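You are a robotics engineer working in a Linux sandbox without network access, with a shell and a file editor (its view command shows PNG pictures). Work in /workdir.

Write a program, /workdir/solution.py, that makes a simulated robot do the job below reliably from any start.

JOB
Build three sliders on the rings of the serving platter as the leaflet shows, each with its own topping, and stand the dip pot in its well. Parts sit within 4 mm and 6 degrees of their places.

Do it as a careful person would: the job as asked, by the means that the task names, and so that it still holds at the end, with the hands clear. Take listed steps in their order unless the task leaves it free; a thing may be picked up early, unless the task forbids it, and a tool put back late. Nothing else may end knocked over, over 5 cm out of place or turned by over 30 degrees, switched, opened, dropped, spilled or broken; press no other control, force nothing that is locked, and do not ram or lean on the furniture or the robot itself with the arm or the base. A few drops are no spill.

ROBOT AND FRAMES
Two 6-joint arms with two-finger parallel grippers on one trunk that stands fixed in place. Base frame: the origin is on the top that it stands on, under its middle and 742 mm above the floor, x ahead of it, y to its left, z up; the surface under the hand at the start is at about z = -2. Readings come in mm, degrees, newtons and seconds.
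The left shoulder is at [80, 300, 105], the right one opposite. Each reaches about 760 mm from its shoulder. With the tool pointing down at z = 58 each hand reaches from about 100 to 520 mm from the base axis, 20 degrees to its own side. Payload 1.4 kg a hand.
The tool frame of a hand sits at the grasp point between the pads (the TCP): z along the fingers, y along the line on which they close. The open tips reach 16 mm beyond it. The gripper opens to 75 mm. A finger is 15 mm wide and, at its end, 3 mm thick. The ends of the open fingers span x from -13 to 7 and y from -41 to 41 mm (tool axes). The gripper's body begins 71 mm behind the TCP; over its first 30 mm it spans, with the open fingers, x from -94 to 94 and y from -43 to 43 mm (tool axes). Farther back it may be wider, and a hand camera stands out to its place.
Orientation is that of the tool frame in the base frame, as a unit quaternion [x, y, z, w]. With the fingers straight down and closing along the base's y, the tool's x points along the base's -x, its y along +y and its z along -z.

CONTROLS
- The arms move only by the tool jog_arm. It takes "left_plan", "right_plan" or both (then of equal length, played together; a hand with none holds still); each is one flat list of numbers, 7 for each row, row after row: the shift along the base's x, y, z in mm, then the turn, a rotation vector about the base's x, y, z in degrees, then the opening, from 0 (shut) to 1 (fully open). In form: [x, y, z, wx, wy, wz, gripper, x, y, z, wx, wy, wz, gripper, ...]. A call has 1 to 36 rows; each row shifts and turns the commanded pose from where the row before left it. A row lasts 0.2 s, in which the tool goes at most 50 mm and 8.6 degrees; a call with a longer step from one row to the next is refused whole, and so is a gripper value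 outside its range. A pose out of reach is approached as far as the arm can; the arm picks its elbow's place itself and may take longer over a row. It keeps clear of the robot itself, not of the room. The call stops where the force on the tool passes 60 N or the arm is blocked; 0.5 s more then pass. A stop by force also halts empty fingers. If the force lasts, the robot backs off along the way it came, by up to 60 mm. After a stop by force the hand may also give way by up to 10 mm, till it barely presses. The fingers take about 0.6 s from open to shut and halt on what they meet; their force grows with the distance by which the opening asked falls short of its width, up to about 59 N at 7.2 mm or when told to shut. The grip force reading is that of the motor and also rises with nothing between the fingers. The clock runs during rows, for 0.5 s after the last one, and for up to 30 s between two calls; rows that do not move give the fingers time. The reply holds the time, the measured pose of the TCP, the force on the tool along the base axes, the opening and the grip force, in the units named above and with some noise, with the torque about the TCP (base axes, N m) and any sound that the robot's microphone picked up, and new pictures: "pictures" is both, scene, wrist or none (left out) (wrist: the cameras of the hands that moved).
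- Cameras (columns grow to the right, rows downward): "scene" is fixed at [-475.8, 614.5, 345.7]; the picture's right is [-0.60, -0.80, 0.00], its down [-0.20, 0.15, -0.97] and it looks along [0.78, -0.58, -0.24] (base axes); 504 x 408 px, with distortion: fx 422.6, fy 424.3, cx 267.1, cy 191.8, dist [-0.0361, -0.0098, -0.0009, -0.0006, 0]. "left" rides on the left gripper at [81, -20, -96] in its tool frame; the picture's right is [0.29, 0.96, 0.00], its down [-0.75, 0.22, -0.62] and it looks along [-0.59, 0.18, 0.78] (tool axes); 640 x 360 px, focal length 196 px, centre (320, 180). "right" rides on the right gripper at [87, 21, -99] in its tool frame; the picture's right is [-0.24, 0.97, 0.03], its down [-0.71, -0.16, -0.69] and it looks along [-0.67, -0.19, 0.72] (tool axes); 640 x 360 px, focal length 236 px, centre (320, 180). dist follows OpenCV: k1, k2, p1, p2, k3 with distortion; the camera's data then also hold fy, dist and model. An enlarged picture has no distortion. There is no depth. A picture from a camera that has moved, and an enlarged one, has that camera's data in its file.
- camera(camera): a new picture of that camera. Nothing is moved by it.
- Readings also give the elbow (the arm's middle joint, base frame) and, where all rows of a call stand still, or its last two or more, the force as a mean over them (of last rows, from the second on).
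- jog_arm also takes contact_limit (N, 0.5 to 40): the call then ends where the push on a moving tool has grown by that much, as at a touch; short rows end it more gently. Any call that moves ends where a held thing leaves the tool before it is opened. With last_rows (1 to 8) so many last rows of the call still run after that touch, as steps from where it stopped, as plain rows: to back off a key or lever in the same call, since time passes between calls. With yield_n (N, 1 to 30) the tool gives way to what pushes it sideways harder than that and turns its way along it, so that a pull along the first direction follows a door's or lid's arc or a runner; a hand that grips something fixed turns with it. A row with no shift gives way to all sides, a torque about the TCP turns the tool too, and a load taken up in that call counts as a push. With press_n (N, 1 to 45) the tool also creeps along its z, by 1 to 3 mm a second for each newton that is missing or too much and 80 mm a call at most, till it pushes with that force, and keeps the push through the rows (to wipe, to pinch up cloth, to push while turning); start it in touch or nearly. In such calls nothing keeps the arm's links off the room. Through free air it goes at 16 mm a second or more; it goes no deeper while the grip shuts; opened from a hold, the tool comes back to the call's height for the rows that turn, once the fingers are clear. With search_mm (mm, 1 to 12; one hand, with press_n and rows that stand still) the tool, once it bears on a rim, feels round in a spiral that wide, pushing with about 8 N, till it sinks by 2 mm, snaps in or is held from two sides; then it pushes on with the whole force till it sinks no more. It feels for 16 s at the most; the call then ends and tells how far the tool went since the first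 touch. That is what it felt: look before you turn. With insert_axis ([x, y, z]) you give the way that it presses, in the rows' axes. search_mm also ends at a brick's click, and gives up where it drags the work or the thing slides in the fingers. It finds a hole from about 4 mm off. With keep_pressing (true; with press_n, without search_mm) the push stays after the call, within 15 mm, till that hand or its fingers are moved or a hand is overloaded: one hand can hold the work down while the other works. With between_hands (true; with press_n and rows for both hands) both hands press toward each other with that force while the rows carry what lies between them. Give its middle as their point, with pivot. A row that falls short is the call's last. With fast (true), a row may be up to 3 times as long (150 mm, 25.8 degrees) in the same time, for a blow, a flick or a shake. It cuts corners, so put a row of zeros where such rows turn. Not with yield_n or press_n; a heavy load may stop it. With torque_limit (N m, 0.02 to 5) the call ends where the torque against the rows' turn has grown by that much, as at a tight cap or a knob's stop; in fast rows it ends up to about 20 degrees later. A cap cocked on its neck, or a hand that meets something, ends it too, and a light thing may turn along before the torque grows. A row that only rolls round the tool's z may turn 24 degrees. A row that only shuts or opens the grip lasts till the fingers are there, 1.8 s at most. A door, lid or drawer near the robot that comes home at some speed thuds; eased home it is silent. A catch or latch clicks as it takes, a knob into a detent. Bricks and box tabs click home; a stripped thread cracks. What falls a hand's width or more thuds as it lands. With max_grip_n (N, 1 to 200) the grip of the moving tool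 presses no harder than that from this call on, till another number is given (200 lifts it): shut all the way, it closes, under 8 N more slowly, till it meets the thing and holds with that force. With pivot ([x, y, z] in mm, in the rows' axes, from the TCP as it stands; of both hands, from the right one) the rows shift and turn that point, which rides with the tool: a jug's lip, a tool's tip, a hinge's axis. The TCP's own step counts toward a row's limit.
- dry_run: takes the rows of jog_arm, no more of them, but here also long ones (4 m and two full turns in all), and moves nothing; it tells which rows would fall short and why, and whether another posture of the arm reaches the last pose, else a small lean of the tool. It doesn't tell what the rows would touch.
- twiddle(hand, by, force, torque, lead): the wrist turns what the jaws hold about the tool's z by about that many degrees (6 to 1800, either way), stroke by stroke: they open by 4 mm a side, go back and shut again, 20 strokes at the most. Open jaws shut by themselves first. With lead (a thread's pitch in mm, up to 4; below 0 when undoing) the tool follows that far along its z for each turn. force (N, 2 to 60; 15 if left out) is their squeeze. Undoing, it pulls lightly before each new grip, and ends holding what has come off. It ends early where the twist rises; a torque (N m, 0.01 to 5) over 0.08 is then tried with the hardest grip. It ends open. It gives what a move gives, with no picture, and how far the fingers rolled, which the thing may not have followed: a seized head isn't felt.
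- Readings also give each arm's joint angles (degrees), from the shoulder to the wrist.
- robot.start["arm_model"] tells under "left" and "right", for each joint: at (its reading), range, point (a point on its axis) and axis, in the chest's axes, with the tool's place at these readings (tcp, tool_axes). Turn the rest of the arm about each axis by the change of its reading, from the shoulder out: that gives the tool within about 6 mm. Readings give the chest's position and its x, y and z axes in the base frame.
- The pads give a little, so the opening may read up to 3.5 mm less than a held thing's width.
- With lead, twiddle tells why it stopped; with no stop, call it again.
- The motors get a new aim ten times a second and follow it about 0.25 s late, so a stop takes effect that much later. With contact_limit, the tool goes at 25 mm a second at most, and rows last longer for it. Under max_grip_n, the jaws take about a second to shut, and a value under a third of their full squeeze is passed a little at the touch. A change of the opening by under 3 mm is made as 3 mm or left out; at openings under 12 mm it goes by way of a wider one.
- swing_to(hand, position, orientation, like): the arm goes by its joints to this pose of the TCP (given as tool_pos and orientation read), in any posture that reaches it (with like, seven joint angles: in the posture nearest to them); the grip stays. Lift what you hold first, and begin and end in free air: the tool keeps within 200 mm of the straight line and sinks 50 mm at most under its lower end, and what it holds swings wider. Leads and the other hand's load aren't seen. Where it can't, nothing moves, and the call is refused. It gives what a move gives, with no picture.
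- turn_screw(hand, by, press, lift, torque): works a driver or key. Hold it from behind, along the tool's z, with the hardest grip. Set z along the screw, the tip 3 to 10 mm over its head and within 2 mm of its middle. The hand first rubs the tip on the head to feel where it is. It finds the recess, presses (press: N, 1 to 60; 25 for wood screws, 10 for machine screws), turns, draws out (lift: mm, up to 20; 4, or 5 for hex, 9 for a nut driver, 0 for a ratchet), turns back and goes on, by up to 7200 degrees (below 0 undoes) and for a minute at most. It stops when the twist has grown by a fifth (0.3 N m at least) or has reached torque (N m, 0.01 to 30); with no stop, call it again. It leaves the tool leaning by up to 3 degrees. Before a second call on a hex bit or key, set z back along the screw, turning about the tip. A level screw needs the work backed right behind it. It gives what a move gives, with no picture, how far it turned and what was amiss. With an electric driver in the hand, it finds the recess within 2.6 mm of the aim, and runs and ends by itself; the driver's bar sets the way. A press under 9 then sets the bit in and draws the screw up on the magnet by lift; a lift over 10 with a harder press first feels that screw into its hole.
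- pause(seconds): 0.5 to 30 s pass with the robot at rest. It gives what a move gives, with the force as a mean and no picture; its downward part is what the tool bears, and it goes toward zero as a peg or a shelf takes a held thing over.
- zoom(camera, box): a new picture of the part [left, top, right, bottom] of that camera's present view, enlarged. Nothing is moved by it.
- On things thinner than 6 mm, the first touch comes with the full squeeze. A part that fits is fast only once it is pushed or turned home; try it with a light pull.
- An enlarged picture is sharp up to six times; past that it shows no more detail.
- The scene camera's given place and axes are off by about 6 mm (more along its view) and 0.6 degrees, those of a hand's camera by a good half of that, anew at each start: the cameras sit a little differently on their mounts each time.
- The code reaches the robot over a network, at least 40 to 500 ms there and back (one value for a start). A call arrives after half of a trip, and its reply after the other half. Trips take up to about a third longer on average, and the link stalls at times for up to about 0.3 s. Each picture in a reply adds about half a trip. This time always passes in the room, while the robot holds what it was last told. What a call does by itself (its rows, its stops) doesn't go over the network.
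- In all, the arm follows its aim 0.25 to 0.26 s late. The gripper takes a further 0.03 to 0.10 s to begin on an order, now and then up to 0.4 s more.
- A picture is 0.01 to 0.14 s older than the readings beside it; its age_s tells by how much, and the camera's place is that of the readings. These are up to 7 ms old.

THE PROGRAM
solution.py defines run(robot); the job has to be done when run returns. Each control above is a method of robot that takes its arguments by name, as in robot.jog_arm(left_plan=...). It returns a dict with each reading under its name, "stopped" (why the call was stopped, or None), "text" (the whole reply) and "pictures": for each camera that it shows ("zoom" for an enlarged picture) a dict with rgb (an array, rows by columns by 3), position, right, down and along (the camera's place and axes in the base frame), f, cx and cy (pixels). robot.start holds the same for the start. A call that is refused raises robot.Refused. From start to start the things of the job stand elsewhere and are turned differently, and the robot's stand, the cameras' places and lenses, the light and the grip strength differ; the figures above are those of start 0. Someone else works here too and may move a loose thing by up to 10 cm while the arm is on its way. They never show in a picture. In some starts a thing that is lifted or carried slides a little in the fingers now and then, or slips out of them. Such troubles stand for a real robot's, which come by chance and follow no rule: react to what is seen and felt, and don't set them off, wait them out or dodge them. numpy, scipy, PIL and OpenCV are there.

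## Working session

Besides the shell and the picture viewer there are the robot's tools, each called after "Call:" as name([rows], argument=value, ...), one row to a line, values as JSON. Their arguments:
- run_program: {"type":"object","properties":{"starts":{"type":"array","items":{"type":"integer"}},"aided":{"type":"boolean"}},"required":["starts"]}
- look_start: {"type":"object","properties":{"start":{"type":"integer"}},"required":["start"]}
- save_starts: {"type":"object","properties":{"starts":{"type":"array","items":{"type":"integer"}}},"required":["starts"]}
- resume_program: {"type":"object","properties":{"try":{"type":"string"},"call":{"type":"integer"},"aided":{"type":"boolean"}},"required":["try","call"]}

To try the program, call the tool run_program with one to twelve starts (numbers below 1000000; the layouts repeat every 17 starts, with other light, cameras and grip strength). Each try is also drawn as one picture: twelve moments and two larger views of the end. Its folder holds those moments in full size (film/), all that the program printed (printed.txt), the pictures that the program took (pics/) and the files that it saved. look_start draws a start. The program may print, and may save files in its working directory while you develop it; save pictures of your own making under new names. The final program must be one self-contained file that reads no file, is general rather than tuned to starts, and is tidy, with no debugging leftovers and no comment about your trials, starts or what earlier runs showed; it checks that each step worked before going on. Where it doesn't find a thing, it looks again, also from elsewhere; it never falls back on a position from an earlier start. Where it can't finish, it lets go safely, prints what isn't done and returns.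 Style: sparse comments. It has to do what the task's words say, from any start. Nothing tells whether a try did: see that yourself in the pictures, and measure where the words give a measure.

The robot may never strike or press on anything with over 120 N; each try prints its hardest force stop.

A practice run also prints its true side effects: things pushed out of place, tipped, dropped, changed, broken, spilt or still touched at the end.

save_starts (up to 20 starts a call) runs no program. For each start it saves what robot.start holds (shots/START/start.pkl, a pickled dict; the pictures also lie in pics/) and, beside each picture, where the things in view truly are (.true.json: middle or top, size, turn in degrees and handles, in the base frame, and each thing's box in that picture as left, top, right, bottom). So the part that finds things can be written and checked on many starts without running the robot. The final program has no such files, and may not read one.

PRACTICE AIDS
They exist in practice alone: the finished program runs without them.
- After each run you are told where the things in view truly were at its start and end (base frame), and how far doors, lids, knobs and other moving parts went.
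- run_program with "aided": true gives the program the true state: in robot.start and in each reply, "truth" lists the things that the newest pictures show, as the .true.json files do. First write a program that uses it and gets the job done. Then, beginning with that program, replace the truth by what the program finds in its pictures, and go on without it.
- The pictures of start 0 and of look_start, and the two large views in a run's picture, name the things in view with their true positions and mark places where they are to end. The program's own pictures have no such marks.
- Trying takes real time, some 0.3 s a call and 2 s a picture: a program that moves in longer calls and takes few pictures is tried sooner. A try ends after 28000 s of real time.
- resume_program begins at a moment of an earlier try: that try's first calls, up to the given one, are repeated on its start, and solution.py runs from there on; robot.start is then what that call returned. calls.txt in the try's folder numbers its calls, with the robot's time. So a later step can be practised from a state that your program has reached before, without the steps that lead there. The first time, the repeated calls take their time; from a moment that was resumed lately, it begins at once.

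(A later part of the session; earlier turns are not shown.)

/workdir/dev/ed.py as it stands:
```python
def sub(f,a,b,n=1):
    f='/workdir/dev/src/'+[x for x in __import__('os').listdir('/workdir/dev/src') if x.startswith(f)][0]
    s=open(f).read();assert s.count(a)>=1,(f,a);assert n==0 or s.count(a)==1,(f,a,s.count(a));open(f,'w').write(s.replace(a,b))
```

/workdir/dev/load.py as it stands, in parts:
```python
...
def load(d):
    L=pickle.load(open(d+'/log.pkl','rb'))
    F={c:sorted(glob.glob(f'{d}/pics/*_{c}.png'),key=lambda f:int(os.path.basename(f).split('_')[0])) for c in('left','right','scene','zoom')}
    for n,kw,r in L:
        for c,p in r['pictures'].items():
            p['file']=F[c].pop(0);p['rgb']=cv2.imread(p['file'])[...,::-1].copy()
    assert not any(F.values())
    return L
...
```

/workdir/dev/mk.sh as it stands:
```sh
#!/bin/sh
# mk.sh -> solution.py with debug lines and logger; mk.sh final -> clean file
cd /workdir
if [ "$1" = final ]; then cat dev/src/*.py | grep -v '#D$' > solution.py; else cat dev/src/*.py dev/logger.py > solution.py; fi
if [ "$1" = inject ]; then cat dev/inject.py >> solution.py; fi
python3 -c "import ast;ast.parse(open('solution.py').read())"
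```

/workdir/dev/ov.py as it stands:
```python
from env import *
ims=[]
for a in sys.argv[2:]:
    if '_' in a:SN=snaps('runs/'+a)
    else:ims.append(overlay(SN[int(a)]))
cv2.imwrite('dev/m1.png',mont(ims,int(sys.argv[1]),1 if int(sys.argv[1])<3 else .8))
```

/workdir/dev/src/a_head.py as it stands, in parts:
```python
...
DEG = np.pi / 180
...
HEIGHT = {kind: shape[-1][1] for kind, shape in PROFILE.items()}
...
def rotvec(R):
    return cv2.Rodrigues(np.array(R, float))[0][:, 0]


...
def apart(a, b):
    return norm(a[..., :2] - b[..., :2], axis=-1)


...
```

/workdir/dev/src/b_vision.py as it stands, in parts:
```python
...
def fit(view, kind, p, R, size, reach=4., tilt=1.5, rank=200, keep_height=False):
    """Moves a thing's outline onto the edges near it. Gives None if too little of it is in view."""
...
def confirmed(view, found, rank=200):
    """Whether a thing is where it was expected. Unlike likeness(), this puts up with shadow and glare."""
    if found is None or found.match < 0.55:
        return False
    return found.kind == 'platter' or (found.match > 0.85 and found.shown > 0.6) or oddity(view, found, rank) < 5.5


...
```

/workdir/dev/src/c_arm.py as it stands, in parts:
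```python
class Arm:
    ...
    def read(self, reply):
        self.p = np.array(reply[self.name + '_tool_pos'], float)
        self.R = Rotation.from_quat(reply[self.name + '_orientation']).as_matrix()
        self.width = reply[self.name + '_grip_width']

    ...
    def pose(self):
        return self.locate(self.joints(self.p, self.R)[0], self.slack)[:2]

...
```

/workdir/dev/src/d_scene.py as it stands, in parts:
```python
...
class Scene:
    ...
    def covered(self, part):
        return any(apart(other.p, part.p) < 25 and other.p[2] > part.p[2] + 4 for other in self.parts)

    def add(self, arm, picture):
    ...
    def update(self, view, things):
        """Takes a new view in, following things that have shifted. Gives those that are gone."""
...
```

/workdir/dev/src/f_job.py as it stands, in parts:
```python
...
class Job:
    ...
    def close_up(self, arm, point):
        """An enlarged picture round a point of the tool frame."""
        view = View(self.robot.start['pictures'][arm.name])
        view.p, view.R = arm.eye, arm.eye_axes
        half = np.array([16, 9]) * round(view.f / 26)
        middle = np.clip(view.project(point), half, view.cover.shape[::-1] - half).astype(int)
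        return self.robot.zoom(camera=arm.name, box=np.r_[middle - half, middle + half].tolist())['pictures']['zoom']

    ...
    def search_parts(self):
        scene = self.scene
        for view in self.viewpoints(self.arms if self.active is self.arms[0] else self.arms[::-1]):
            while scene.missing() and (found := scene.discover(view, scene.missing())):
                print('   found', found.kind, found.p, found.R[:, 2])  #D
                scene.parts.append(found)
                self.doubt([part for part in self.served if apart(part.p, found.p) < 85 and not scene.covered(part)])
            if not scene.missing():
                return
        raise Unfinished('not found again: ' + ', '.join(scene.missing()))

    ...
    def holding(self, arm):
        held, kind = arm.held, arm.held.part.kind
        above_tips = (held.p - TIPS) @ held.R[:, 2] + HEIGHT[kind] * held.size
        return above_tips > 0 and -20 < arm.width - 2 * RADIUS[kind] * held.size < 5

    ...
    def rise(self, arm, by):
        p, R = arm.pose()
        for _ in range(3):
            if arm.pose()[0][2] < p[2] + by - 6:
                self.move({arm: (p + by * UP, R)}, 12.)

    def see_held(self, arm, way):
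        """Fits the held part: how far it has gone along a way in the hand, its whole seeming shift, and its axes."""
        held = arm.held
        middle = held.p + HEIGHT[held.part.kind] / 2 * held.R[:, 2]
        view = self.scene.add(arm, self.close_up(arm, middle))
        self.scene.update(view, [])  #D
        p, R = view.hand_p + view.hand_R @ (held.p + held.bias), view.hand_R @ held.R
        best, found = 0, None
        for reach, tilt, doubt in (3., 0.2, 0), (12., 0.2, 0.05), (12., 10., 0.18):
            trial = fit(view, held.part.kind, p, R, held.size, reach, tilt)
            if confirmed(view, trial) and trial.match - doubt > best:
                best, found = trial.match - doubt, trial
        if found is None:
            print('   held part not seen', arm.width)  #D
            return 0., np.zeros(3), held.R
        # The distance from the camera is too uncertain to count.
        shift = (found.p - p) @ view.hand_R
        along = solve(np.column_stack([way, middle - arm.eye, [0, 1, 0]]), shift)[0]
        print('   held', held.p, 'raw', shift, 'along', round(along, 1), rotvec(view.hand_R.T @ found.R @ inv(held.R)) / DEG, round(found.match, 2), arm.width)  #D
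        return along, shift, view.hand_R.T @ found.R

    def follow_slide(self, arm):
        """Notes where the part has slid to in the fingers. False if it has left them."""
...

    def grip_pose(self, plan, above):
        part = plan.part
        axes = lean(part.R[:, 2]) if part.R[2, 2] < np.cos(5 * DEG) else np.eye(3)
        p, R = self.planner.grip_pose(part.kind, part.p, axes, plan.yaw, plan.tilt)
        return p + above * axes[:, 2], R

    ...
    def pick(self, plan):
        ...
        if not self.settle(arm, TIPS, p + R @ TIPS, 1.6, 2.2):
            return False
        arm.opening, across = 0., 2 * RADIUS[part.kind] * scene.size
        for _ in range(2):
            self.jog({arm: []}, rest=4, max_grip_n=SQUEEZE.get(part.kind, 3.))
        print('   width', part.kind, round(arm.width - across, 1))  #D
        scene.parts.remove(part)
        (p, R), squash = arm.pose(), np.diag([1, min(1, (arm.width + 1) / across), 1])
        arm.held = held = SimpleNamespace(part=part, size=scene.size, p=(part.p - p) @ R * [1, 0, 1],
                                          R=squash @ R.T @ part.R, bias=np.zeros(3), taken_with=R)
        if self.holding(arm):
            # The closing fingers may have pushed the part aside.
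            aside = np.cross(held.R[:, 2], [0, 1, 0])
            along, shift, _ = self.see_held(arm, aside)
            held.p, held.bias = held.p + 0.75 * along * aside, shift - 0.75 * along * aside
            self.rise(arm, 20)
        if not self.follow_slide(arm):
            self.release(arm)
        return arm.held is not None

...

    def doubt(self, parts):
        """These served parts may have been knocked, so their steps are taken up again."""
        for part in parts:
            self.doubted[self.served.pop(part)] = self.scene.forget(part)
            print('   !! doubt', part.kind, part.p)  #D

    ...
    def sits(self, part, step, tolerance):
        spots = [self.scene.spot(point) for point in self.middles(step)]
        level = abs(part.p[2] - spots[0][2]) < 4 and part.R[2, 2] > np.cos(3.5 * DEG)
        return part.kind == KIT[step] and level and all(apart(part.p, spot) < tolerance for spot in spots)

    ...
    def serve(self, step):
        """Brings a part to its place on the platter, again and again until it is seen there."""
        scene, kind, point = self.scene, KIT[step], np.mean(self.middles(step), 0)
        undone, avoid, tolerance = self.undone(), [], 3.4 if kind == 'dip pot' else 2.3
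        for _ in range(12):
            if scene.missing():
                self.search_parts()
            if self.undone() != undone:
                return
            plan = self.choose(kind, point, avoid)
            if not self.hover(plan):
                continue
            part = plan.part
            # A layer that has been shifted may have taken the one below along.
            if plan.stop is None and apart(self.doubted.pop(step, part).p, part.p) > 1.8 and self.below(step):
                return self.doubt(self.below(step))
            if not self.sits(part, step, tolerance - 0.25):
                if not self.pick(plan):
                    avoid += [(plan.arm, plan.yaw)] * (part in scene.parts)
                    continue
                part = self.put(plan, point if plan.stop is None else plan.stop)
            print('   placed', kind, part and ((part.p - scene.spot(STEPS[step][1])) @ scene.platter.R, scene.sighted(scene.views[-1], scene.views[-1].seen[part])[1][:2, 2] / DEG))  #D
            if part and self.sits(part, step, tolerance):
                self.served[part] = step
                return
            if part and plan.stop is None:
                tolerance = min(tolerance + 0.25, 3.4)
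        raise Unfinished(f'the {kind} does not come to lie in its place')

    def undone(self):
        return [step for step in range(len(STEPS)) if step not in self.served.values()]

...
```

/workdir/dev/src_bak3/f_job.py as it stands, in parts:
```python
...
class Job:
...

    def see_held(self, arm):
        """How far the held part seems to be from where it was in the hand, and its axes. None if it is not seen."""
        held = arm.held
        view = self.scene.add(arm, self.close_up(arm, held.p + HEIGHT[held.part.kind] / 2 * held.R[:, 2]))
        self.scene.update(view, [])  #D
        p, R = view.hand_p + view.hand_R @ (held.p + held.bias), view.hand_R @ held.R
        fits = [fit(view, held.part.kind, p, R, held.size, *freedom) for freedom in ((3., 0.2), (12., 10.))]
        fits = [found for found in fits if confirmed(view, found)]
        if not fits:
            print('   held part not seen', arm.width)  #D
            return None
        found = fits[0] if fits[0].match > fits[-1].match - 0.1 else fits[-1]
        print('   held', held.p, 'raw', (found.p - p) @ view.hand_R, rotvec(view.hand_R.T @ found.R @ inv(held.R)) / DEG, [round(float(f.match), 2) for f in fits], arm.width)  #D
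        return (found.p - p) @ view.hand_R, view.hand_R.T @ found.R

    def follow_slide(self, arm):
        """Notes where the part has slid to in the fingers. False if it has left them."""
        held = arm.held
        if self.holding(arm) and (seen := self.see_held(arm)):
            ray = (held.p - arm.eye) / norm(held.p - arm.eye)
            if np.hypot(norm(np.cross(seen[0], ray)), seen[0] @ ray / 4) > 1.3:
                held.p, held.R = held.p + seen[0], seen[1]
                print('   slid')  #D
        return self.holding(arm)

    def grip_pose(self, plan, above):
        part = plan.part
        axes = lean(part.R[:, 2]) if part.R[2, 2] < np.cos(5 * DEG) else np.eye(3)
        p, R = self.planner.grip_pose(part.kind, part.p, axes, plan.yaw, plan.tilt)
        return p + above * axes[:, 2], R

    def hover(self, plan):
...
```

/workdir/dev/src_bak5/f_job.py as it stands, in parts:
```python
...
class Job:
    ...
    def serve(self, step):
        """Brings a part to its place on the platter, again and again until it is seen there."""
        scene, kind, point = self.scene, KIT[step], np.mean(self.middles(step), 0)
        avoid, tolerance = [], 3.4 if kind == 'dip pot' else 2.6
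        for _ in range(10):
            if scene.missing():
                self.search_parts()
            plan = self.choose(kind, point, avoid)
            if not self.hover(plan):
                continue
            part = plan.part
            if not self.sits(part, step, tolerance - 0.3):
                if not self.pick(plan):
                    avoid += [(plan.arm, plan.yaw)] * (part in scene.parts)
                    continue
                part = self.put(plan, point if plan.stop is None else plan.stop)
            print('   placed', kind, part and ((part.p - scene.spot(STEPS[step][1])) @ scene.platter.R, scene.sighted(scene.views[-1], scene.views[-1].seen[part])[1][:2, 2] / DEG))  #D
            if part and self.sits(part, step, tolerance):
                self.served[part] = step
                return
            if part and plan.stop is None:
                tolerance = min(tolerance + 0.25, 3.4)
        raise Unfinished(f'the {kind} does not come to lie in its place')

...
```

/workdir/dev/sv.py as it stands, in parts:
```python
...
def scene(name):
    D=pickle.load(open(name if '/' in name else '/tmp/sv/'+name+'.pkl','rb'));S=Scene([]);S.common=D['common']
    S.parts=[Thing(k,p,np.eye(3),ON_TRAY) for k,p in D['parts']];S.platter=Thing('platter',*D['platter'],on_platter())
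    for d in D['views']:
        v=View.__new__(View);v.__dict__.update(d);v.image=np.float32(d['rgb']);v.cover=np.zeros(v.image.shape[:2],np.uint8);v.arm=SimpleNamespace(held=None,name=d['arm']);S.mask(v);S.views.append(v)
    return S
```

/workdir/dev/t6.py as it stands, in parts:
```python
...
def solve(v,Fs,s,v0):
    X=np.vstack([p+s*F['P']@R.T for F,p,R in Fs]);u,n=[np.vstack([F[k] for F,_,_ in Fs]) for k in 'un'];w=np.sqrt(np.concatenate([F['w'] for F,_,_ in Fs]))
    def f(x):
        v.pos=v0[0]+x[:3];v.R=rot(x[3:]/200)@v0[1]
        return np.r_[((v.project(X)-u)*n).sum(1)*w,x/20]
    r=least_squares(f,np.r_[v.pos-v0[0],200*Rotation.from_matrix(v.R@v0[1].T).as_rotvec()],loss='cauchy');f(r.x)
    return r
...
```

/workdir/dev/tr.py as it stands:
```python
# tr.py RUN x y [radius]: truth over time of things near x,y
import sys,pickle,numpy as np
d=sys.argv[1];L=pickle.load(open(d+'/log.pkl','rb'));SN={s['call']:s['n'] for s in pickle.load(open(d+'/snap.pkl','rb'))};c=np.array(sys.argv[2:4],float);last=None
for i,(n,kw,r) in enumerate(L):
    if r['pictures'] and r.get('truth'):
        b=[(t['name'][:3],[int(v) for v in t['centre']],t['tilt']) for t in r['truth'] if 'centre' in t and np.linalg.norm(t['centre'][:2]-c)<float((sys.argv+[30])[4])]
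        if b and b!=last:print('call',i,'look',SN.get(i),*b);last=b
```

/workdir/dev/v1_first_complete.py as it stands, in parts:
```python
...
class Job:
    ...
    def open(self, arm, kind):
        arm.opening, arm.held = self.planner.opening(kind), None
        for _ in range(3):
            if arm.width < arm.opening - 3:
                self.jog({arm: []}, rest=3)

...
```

```bash
cd /workdir && export OMP_NUM_THREADS=1; cat > dev/t46.py <<'E'
import pickle,numpy as np
np.set_printoptions(precision=2,suppress=True,linewidth=200)
R=[r for r in pickle.load(open('/tmp/R.pkl','rb')) if len(r['raws'])==4];print(len(R))
for i,r in enumerate(R):
    r['side']=1 if r['arm']=='left' else -1;p=R[i-1];r['retry']=p['d']==r['d'] and p['aim']==r['aim'];r['prev']=(p['m']-p['last'])*(r['retry'] and p['arm']==r['arm'])
def reg(names,f,ax,key='m'):
    X=np.array([f(r) for r in R],float);y=np.array([(r[key]-r['last'])[ax] for r in R]);c=np.linalg.lstsq(X,y,rcond=None)[0];e=y-X@c
    print(key,ax,'rms %.2f -> %.2f'%(np.sqrt((y**2).mean()),e.std()),' '.join('%s %.2f(%.2f)'%a for a in zip(names.split(),c,e.std()*np.sqrt(np.diag(np.linalg.inv(X.T@X))))))
for key in 'me':
    reg('1 last prev tilt gap w px pz along0 rawz0 along3 rawx3 rawz3 slid',lambda r:[1,r['last'][0],r['prev'][0],r['tilt']/10,r['gap'],r['w']/5,r['raws'][0,0]+2,r['raws'][0,2]-18,r['raws'][0,6],r['raws'][0,5],0*r['raws'][3,6]+np.random.randn(),r['raws'][3,3],r['raws'][3,5],r['raws'][3,2]-r['raws'][1,2]],0,key)
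    reg('side last prev rawy0 rawy3 sx0',lambda r:[r['side'],r['last'][1],r['prev'][1],r['raws'][0,4],r['raws'][3,4],r['raws'][0,5]*r['side']],1,key)
for r in sorted(R,key=lambda r:-abs(r['m'][0]))[:14]:print(r['d'][5:],r['n'],r['arm'][0],r['kind'],'m',r['m'],'e',r['e'].round(1),'last',r['last'].round(1),r['gap'],'tilt %.0f'%r['tilt'],r['w'],'along',r['raws'][:,6],'pz',r['raws'][[0,3],2],r['retry'])
E
python3 dev/t46.py
```

```text
285
m 0 rms 1.13 -> 0.86 1 -0.42(0.16) last -0.24(0.10) prev 0.12(0.08) tilt 0.19(0.14) gap -0.09(0.07) w 0.16(0.07) px 0.05(0.06) pz -0.01(0.07) along0 -0.14(0.05) rawz0 -0.29(0.06) along3 0.05(0.05) rawx3 1.14(0.13) rawz3 0.33(0.08) slid 0.20(0.06)
m 1 rms 0.92 -> 0.64 side -0.41(0.06) last -0.89(0.10) prev -0.08(0.12) rawy0 0.53(0.16) rawy3 0.13(0.15) sx0 -0.06(0.04)
e 0 rms 1.21 -> 0.96 1 -0.74(0.17) last -0.29(0.11) prev -0.03(0.09) tilt 0.15(0.15) gap 0.07(0.07) w 0.30(0.07) px 0.01(0.06) pz 0.09(0.08) along0 -0.06(0.06) rawz0 -0.34(0.06) along3 0.01(0.06) rawx3 0.80(0.15) rawz3 0.24(0.09) slid 0.16(0.07)
e 1 rms 1.00 -> 0.84 side -0.28(0.08) last -0.81(0.14) prev -0.10(0.16) rawy0 0.45(0.21) rawy3 0.35(0.19) sx0 -0.05(0.05)
030_start207 82 r patty m [ 4.08 -0.27] e [ 4.4 -0.5] last [0.8 0.9] -0.3 tilt 27 0.7 along [-5.9  0.1 -0.  -0.1] pz [19.9 21.9] False
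030_start230 247 l top bun m [-3.88 -0.61] e [-1.2 -0.1] last [-0.3  0.4] 2.6 tilt 10 -5.1 along [ 0.3  0.  -0.   1.7] pz [18.9 18.8] False
030_start230 163 l tomato m [ 3.58 -1.71] e [ 2.3 -1.2] last [-0.8 -0.1] 1.6 tilt 8 -6.1 along [-0.2  0.   6.2  0.1] pz [19.3 25.4] False
028_start214 46 l bottom bun m [-3.39 -1.47] e [-3.3 -1.6] last [-0.6  0.6] 2.8 tilt 9 -15.2 along [-0.2 -0.1 -0.5 -0.3] pz [19.2 19.2] False
030_start230 115 l patty m [-3.31 -0.46] e [-2.2  0.2] last [-0.7 -0.1] 1.8 tilt 0 0.2 along [ 1.7 -0.1 -0.1 -0. ] pz [18.7 18.7] True
030_start207 130 r tomato m [3.15 0.99] e [3.7 0.1] last [ 1.  -0.2] 2.7 tilt 28 -4.2 along [-2.2 -0.   0.   0.1] pz [19.3 20. ] False
028_start213 90 l patty m [-2.96 -0.84] e [-2.1 -1.2] last [ 0.1 -0.1] 2.5 tilt 1 -0.7 along [ 0.9  0.  -0.  -0.1] pz [18.2 18.2] False
027_start206 168 l top bun m [ 2.9  -0.47] e [ 2.1 -0.8] last [-0.5  0.9] 1.9 tilt 28 -12.0 along [-2.2 -0.2  0.1  0.2] pz [18.9 19.7] False
027_start205 71 l patty m [ 2.89 -0.17] e [ 1.2 -2.2] last [ 1.9 -0.4] -0.5 tilt 9 -0.4 along [-0.7  0.1 -0.2 -0.3] pz [19.5 19.6] False
030_start230 223 r top bun m [-2.86  0.44] e [-2.2  0.9] last [-1.   0.3] 0.6 tilt 3 -7.7 along [-0.1 -0.2 -1.5 -0.4] pz [18.2 18.2] True
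028_start215 177 r top bun m [2.53 0.36] e [ 2.  -0.3] last [ 0.4 -0.3] 1.9 tilt 20 -2.5 along [0.4 0.1 0.2 0.2] pz [19.6 19.5] False
028_start214 58 r bottom bun m [-2.52  0.49] e [-1.7  0.1] last [-0.1 -0.3] 2.2 tilt 2 -13.3 along [-2.2  0.2  0.1  0.2] pz [19.9 19.9] True
030_start218 34 l bottom bun m [-2.5  -1.89] e [-2.9 -2.4] last [-0.   0.4] 0.9 tilt 9 -6.9 along [-0.5 -0.   0.  -0.1] pz [19. 19.] False
030_start217 112 l pineapple m [2.33 0.13] e [ 1.7 -0.4] last [-0.4 -0.1] 1.1 tilt 16 0.2 along [-5.6 -0.  -0.3 -0.4] pz [19.9 21.3] False
```

```bash
cd /workdir && export OMP_NUM_THREADS=1; cat > dev/t47.py <<'E'
import pickle,numpy as np
from scipy.optimize import least_squares
np.set_printoptions(precision=2,suppress=True,linewidth=200)
R=[r for r in pickle.load(open('/tmp/R.pkl','rb')) if len(r['raws'])==4]
C={}
for r in R:
    if r['d'] not in C:C[r['d']]={s['n']:s for s in pickle.load(open(r['d']+'/snap.pkl','rb'))}
    SN=C[r['d']];n=r['n']-2;h=SN[n]['held']
    while SN[n-1]['held']:n-=1
    h0=SN[n]['held'];ax=h0[2][:,2];a=np.cross(ax,[0,1,0]);sn=SN[n];eye=(sn['p']-sn['hand_p'])@sn['hand_R'];ray=h0[1]+8*ax-eye;B=np.array([a,-ax])
    w=r['raws'];r.update(s0=B@w[0,3:6],s1=B@w[1,3:6],s2=B@w[2,3:6],s3=B@w[3,3:6],ray=B@ray/np.linalg.norm(ray),app=.75*w[0,6],slid=abs(w[3,:3]-w[1,:3]).max()>.2 or w[3,6]>2,side=1 if r['arm']=='left' else -1)
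    r['y']=(.5*r['m']+.5*r['e'])-.75*r['last']
Q=[r for r in R if not r['slid']];print(len(Q),'slid rms',np.sqrt(np.mean([r['y'][0]**2 for r in R if r['slid']])),np.mean([r['y'][0] for r in R if r['slid']]),'rest',np.sqrt(np.mean([r['y'][0]**2 for r in Q])))
def reg(names,f,Q=Q,app=1):
    X=np.array([f(r) for r in Q],float);y=np.array([r['y'][0]-app*r['app'] if False else r['y'][0]+app*r['app'] for r in Q]);c=np.linalg.lstsq(X,y,rcond=None)[0];e=y-X@c
    print('%.2f'%e.std(),' '.join('%s %.2f(%.2f)'%a for a in zip(names.split(),c,e.std()*np.sqrt(np.diag(np.linalg.inv(X.T@X))))))
reg('1 along',lambda r:[1,r['app']/.75])
reg('1 a0 d0',lambda r:[1,*r['s0']])
reg('1 x0 z0',lambda r:[1,*r['raws'][0,[3,5]]])
reg('1 a0 d0 a3 d3',lambda r:[1,*r['s0'],*r['s3']])
reg('1 x0 z0 x3 z3',lambda r:[1,*r['raws'][0,[3,5]],*r['raws'][3,[3,5]]])
reg('1 a d',lambda r:[1,*(r['s0']+r['s3'])])
reg('1 a d w tilt',lambda r:[1,*(r['s0']+r['s3']),r['w']/5,r['tilt']/10])
K=['bottom bun','patty','tomato','onion','pineapple','top bun']
reg('a d B P to on pi T',lambda r:[*(r['s0']+r['s3'])]+[r['kind']==k for k in K])
reg('1 a d',lambda r:[1,*(r['s0']+r['s3'])],[r for r in Q if r['tilt']>12])
E
python3 dev/t47.py; grep -n "" runs/030_start230/out.txt | awk -F: '/inspect 11[0-9] |inspect 12[0-2] /{if(!a)a=$1;b=$1} END{print a","b"p"}' > /tmp/r; sed -n "$(cat /tmp/r)" runs/030_start230/out.txt | grep -v travel | cut -c1-130; cat dev/mv.py
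```

```text
273 slid rms 1.4394240089476593 0.5694346394605534 rest 1.0515402756187897
0.95 1 -0.38(0.06) along 0.49(0.05)
0.89 1 -0.38(0.05) a0 0.69(0.06) d0 0.45(0.06)
0.92 1 -0.36(0.06) x0 0.68(0.06) z0 0.33(0.06)
0.78 1 -0.63(0.06) a0 0.76(0.05) d0 0.36(0.06) a3 0.78(0.13) d3 0.24(0.11)
0.80 1 -0.61(0.06) x0 0.77(0.06) z0 0.21(0.06) x3 0.82(0.14) z3 0.13(0.09)
0.79 1 -0.59(0.05) a 0.78(0.05) d 0.31(0.05)
0.78 1 -0.48(0.08) a 0.77(0.05) d 0.32(0.05) w 0.17(0.06) tilt 0.05(0.07)
0.77 a 0.85(0.05) d 0.30(0.05) B -0.53(0.10) P -0.53(0.10) to -0.39(0.16) on -0.32(0.16) pi -0.53(0.16) T -0.96(0.11)
1.12 1 -0.32(0.24) a 0.82(0.15) d 0.51(0.19)
   inspect 115 patty True [ 1.5 -3.   0.1] [-1.1 -0.4 -0.9]
   placed patty (array([0. , 3.9, 0. ]), array([0., 0.]))
PLAN patty [  0.2 -31.4  16. ] left [298.  -55.   26.6] tilt 0 turn 0 cost 0.0 None
   look 116 ['pla'] absent [] [ 0.3  0.4 -0.3] 1.0008
   inspect 117 patty True [ 0.1 -0.1 -0. ] [ 0.3  0.4 -0.2]
   inspect 118 patty True [ 0.2 -0.   0. ] [-0.6  0.3  0.3]
      settle [-0.8  3.  10.3]
      settle [ 1.  -0.3  6. ]
   inspect 119 patty True [-0.1 -0.1 -0. ] [0.3 0.4 0.3]
# motion of things that are not being handled
import sys,pickle,numpy as np
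from numpy.linalg import norm
from pl import NM
for d in sys.argv[1:]:
    L=pickle.load(open(d+'/log.pkl','rb'));SN=pickle.load(open(d+'/snap.pkl','rb'));known=[];out=[]
    for i,sn in enumerate(SN):
        T=[t for t in L[sn['call']][2].get('truth') or [] if 'centre' in t and 'yaw' in t]
        busy={NM[s['held'][0]] for s in SN[max(0,i-2):i+1] if s['held']}
        for t in T:
            c=np.array(t['centre']);k=min([k for k in known if k['name']==t['name']],key=lambda k:norm(k['centre']-c),default=None)
            if t['name'] in busy and norm((c-sn['hand_p'])[:2])<40:
                known=[q for q in known if not(q['name']==t['name'] and norm((q['centre']-c)[:2])<25)]
                if sn['held']:continue
                k=None
            if k is None or norm(k['centre']-c)>25:known.append(dict(t));continue
            if norm(k['centre']-c)>1.5 or abs(t['tilt']-k['tilt'])>1:out.append('%d %s %s t%d'%(sn['n'],t['name'],(c-k['centre']).astype(int),t['tilt']));k.update(t)
    print(d[5:],'; '.join(out))
```

```bash
cd /workdir && export OMP_NUM_THREADS=1; grep -A12 "inspect 119 " runs/030_start230/out.txt | cut -c1-130;  grep -B12 -A3 "inspect 186 \|look 186 " runs/030_start230/out.txt | cut -c1-130; python3 dev/tr.py runs/030_start230 298 -51 12 | cut -c1-150; python3 dev/ov.py 2 030_start230 119 120 247 115
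```

```text
   inspect 119 patty True [-0.1 -0.1 -0. ] [0.3 0.4 0.3]
      settle [0.1 0.  6.5]
      settle [ 0.7 -1.2  2.1]
   width patty 0.2
   held [-0.8  0.  17.6] raw [ 2.9 -0.1  2.1] along 4.5 [ 0. -0.  0.] 1.0 55.4
   held [ 2.5  0.  17.6] raw [ 0.2 -0.1 -0.3] along 0.0 [ 0. -0.  0.] 1.0 55.4
      travel [298.  -54.2  63. ] [-0.   0.1  0.5] 55.4
   look 122 ['pla'] absent [] [-0.4 -0.4  0.1] 1.0007
   held [ 2.5  0.  17.6] raw [ 0.2 -0.2 -0.2] along 0.0 [ 0. -0.  0.] 1.0 55.4
   look 124 ['pla'] absent [] [-1.5 -0.4 -0.5] 1.0008
   held [ 2.5  0.  17.6] raw [ 0.2 -0.1 -0.2] along 0.1 [ 0. -0.  0.] 1.0 55.4
      settle [-3.4  3.6  3.6]
      settle [ 2.5 -3.   6.3]
      travel [296.  -52.2  78.8] [-0.7  0.4  2.2] 48.8
   look 182 ['pla'] absent [] [0.5 0.2 0.4] 0.9992
   held [-0.6  0.  19.3] raw [-0.4 -0.   0.1] along -0.4 [-0. -0.  0.] 1.0 48.8
   look 184 ['pla'] absent [] [0.1 0.1 0.5] 0.9992
   held [-0.6  0.  19.3] raw [-0.6 -0.1  0.3] along -0.5 [ 0.  -0.1  0. ] 0.99 48.8
      settle [-1.3 -1.2  9.5]
      settle [-1.2 -0.8  4. ]
      settle [-0.2 -0.7  2.8]
      settle [1.3 1.  2.8]
      settle [1.3 2.4 2.4]
      settle [-1.4 -0.8  1.4]
      settle [-1.  -0.7  1.5]
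   look 186 ['pla'] absent [] [ 0.2  0.5 -0.1] 0.9992
   inspect 187 onion True [-0.6  0.2  0.2] [ 0.2  0.5 -0.2]
   placed onion (array([0.5, 0.4, 0.1]), array([-0.1, -0. ]))
PLAN pineapple [ 98.4 -32.3  30. ] right [ 294.2 -310.9   -1.4] tilt 0 turn -30 cost 0.4 None
call 148 look 62 ('bot', [300, -51, 42], 1)
call 151 look 64 ('bot', [298, -47, 28], 1)
call 157 look 66 ('bot', [299, -51, 18], 0)
call 236 look 98 ('fri', [299, -52, 56], 0) ('bot', [299, -51, 18], 0)
call 239 look 100 ('fri', [297, -49, 43], 1) ('bot', [299, -51, 18], 0)
call 246 look 102 ('fri', [299, -52, 33], 0) ('bot', [299, -51, 18], 0)
call 263 look 108 ('fri', [298, -52, 32], 0) ('bot', [299, -51, 17], 0)
call 265 look 109 ('fri', [299, -53, 50], 1) ('bot', [299, -51, 18], 0)
call 267 look 110 ('fri', [299, -53, 54], 1) ('bot', [299, -51, 18], 0)
call 270 look 112 ('fri', [297, -49, 40], 1) ('bot', [299, -51, 18], 0)
call 271 look 113 ('fri', [297, -49, 41], 1) ('bot', [299, -51, 18], 0)
call 276 look 114 ('fri', [301, -53, 33], 0) ('bot', [299, -51, 18], 0)
call 289 look 120 ('fri', [299, -52, 31], 0) ('bot', [297, -50, 17], 0)
call 291 look 121 ('fri', [300, -53, 54], 1) ('bot', [297, -50, 18], 0)
call 293 look 122 ('fri', [299, -52, 51], 0) ('bot', [297, -50, 18], 0)
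call 296 look 124 ('fri', [297, -49, 35], 1) ('bot', [297, -50, 18], 0)
call 302 look 126 ('fri', [300, -51, 33], 0) ('bot', [297, -50, 18], 0)
call 439 look 182 ('fri', [300, -51, 33], 0) ('bot', [297, -50, 18], 0) ('oni', [300, -50, 65], 0)
call 442 look 184 ('fri', [300, -51, 33], 0) ('bot', [297, -50, 18], 0) ('oni', [299, -52, 54], 1)
call 443 look 185 ('fri', [300, -51, 33], 0) ('bot', [297, -50, 18], 0) ('oni', [299, -52, 54], 0)
call 452 look 186 ('fri', [299, -52, 33], 0) ('bot', [296, -51, 18], 0) ('oni', [299, -51, 45], 0)
call 584 look 242 ('fri', [299, -52, 33], 0) ('bot', [296, -51, 18], 0) ('oni', [299, -51, 45], 0) ('ses', [300, -51, 97], 1)
call 587 look 244 ('fri', [299, -52, 33], 0) ('bot', [296, -51, 18], 0) ('oni', [299, -51, 45], 0) ('ses', [297, -48, 72], 1)
call 593 look 246 ('fri', [299, -52, 33], 0) ('bot', [296, -51, 18], 0) ('oni', [299, -51, 45], 0) ('ses', [300, -52, 64], 0)
call 608 look 252 ('fri', [299, -52, 33], 0) ('bot', [296, -51, 18], 0) ('oni', [299, -51, 45], 0) ('ses', [299, -51, 64], 0)
call 610 look 253 ('fri', [299, -52, 33], 0) ('bot', [296, -51, 18], 0) ('oni', [299, -51, 45], 0) ('ses', [300, -50, 80], 0)
call 613 look 254 ('fri', [299, -52, 33], 0) ('bot', [296, -51, 18], 0) ('oni', [299, -51, 45], 0) ('ses', [300, -50, 92], 0)
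call 616 look 256 ('fri', [299, -52, 33], 0) ('bot', [296, -51, 18], 0) ('oni', [299, -51, 45], 0) ('ses', [299, -52, 74], 0)
call 617 look 257 ('fri', [299, -52, 33], 0) ('bot', [296, -51, 18], 0) ('oni', [299, -51, 45], 0) ('ses', [299, -51, 74], 0)
call 623 look 258 ('fri', [299, -52, 33], 0) ('bot', [296, -51, 18], 0) ('oni', [299, -51, 45], 0) ('ses', [300, -49, 64], 0)
```

View /workdir/dev/m1.png

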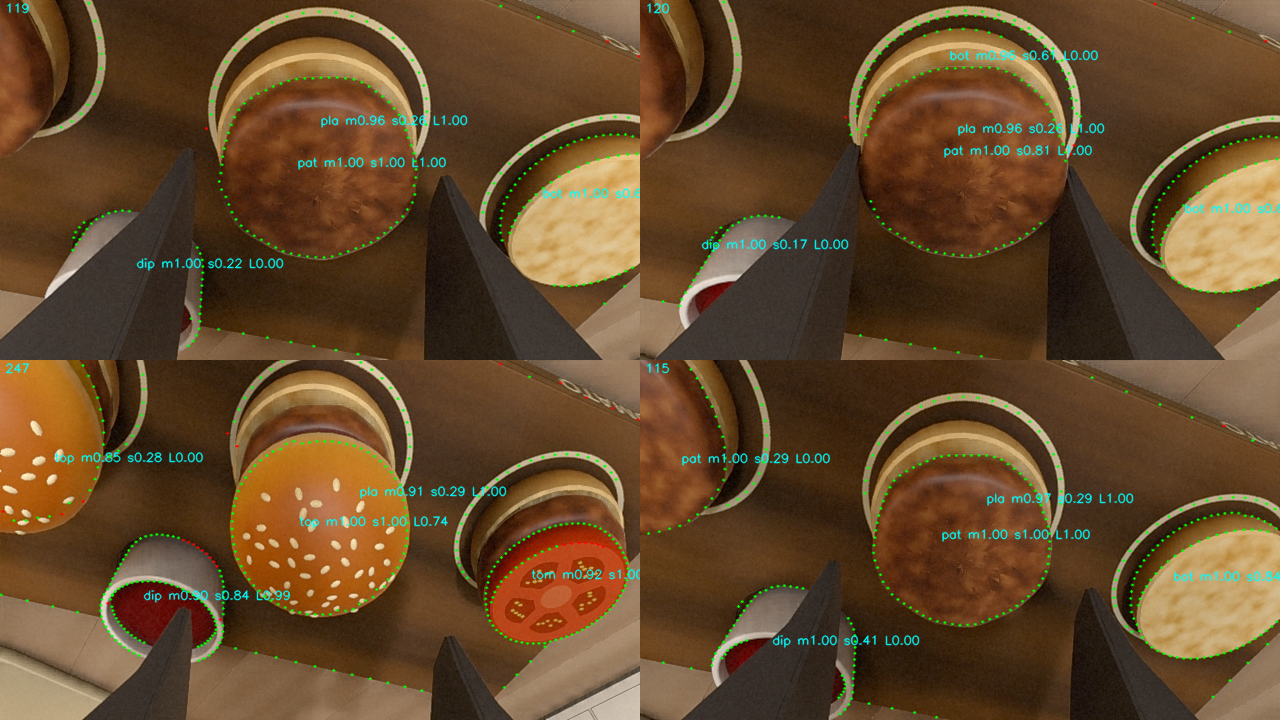

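```bash
cd /workdir && python3 - <<'E'
import sys; sys.path.insert(0,'/workdir/dev')
from ed import sub
s=open('dev/src/f_job.py').read()
a=s.index('    def see_held(');b=s.index('    def grip_pose(')
s=s[:a]+'''    def see_held(self, arm):
        """Fits the held part in a close view: its seeming shift in the hand, and its axes."""
        held = arm.held
        view = self.scene.add(arm, self.close_up(arm, held.p + HEIGHT[held.part.kind] / 2 * held.R[:, 2]))
        self.scene.update(view, [])  #D
        p, R = view.hand_p + view.hand_R @ (held.p + held.bias), view.hand_R @ held.R
        best, result = 0, (np.zeros(3), held.R)
        for reach, tilt, doubt in (3., 0.2, 0), (12., 0.2, 0.05), (12., 10., 0.18):
            found = fit(view, held.part.kind, p, R, held.size, reach, tilt)
            if confirmed(view, found) and found.match - doubt > best:
                best, result = found.match - doubt, ((found.p - p) @ view.hand_R, view.hand_R.T @ found.R)
        if not best: print('   held part not seen', arm.width)  #D
        return result

    def follow_held(self, arm, lifted=True):
        """Notes where the part has been pushed or has slid to in the fingers. False if it has left them."""
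        held, down = arm.held, -arm.pose()[1][2] * [1, 0, 1]
        if self.holding(arm):
            shift, R = self.see_held(arm)
            # The distance from the camera is too uncertain to count in full.
            ray, aside = held.p - HEIGHT[held.part.kind] / 2 * down - arm.eye, np.cross([0, 1, 0], down)
            sunk = solve(np.column_stack([down, ray, [0, 1, 0]]), shift)[0]
            step = aside * (shift @ (0.78 * aside + 0.31 * down))
            print('   held', held.p, 'raw', shift, 'along', round(sunk if lifted else step @ aside, 1), rotvec(R @ inv(held.R)) / DEG, arm.width)  #D
            if lifted and (sunk > 2 or norm(R[:, 2] - held.R[:, 2]) > 5 * DEG):
                step, held.R = sunk * down, R
                print('   slid')  #D
            held.p, held.bias = held.p + step, held.bias + shift - step
        return self.holding(arm)

'''+s[b:]
s=s.replace('self.follow_slide(','self.follow_held(')
open('dev/src/f_job.py','w').write(s)
sub('f','''        arm.held = held = SimpleNamespace(part=part, size=scene.size, p=(part.p - p) @ R * [1, 0, 1],
                                          R=squash @ R.T @ part.R, bias=np.zeros(3), taken_with=R)
        if self.holding(arm):
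            # The closing fingers may have pushed the part aside.
            aside = np.cross(held.R[:, 2], [0, 1, 0])
            along, shift, _ = self.see_held(arm, aside)
            held.p, held.bias = held.p + 0.75 * along * aside, shift - 0.75 * along * aside
            self.rise(arm, 20)
''','''        foot, bias = (part.p - p) @ R * [1, 0, 1], np.array([0.55, 0.45 * arm.side, 0])
        arm.held = SimpleNamespace(part=part, size=scene.size, p=foot - bias, R=squash @ R.T @ part.R, bias=bias,
                                   taken_with=R)
        if self.follow_held(arm, lifted=False):
            # A part that the closing fingers push aside drags what it lies on.
            if norm(arm.held.p + bias - foot) > 1.8:
                self.doubt(self.tops_near(part.p, 25))
            self.rise(arm, 20)
''')
sub('f','''                self.doubt([part for part in self.served if apart(part.p, found.p) < 85 and not scene.covered(part)])
''','''                self.doubt(self.tops_near(found.p, 85))
''')
sub('f','''    def doubt(self, parts):
''','''    def tops_near(self, p, distance):
        return [part for part in self.served if apart(part.p, p) < distance and not self.scene.covered(part)]

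    def doubt(self, parts):
''')
sub('f',"if part and self.sits(part, step, tolerance):","if part and self.sits(part, step, tolerance) and self.undone() == undone:")
sub('f',"3.4 if kind == 'dip pot' else 2.3","3.4 if kind == 'dip pot' else 2.6")
E
python3 - <<'E'
import pickle,numpy as np,glob
D=[]
for d in sorted(glob.glob('/workdir/runs/030_*')):
    L=pickle.load(open(d+'/log.pkl','rb'));r=[]
    for a,b in zip(L,L[1:]):
        if a[0]=='camera' and b[0]=='zoom':
            p,=a[2]['pictures'].values();q,=b[2]['pictures'].values();r.append(np.linalg.norm(np.subtract(p['position'],q['position'])))
    print(d[-3:],np.percentile(r,[50,90,100]).round(2))
E
sh dev/mk.sh
```

```text
207 [0.1  0.24 1.24]
216 [0.1  0.24 0.5 ]
217 [0.12 0.3  0.75]
218 [0.1  0.3  0.51]
219 [0.   0.17 0.68]
220 [0.14 0.27 0.82]
230 [0.14 0.35 0.86]
231 [0.14 0.33 1.04]
```

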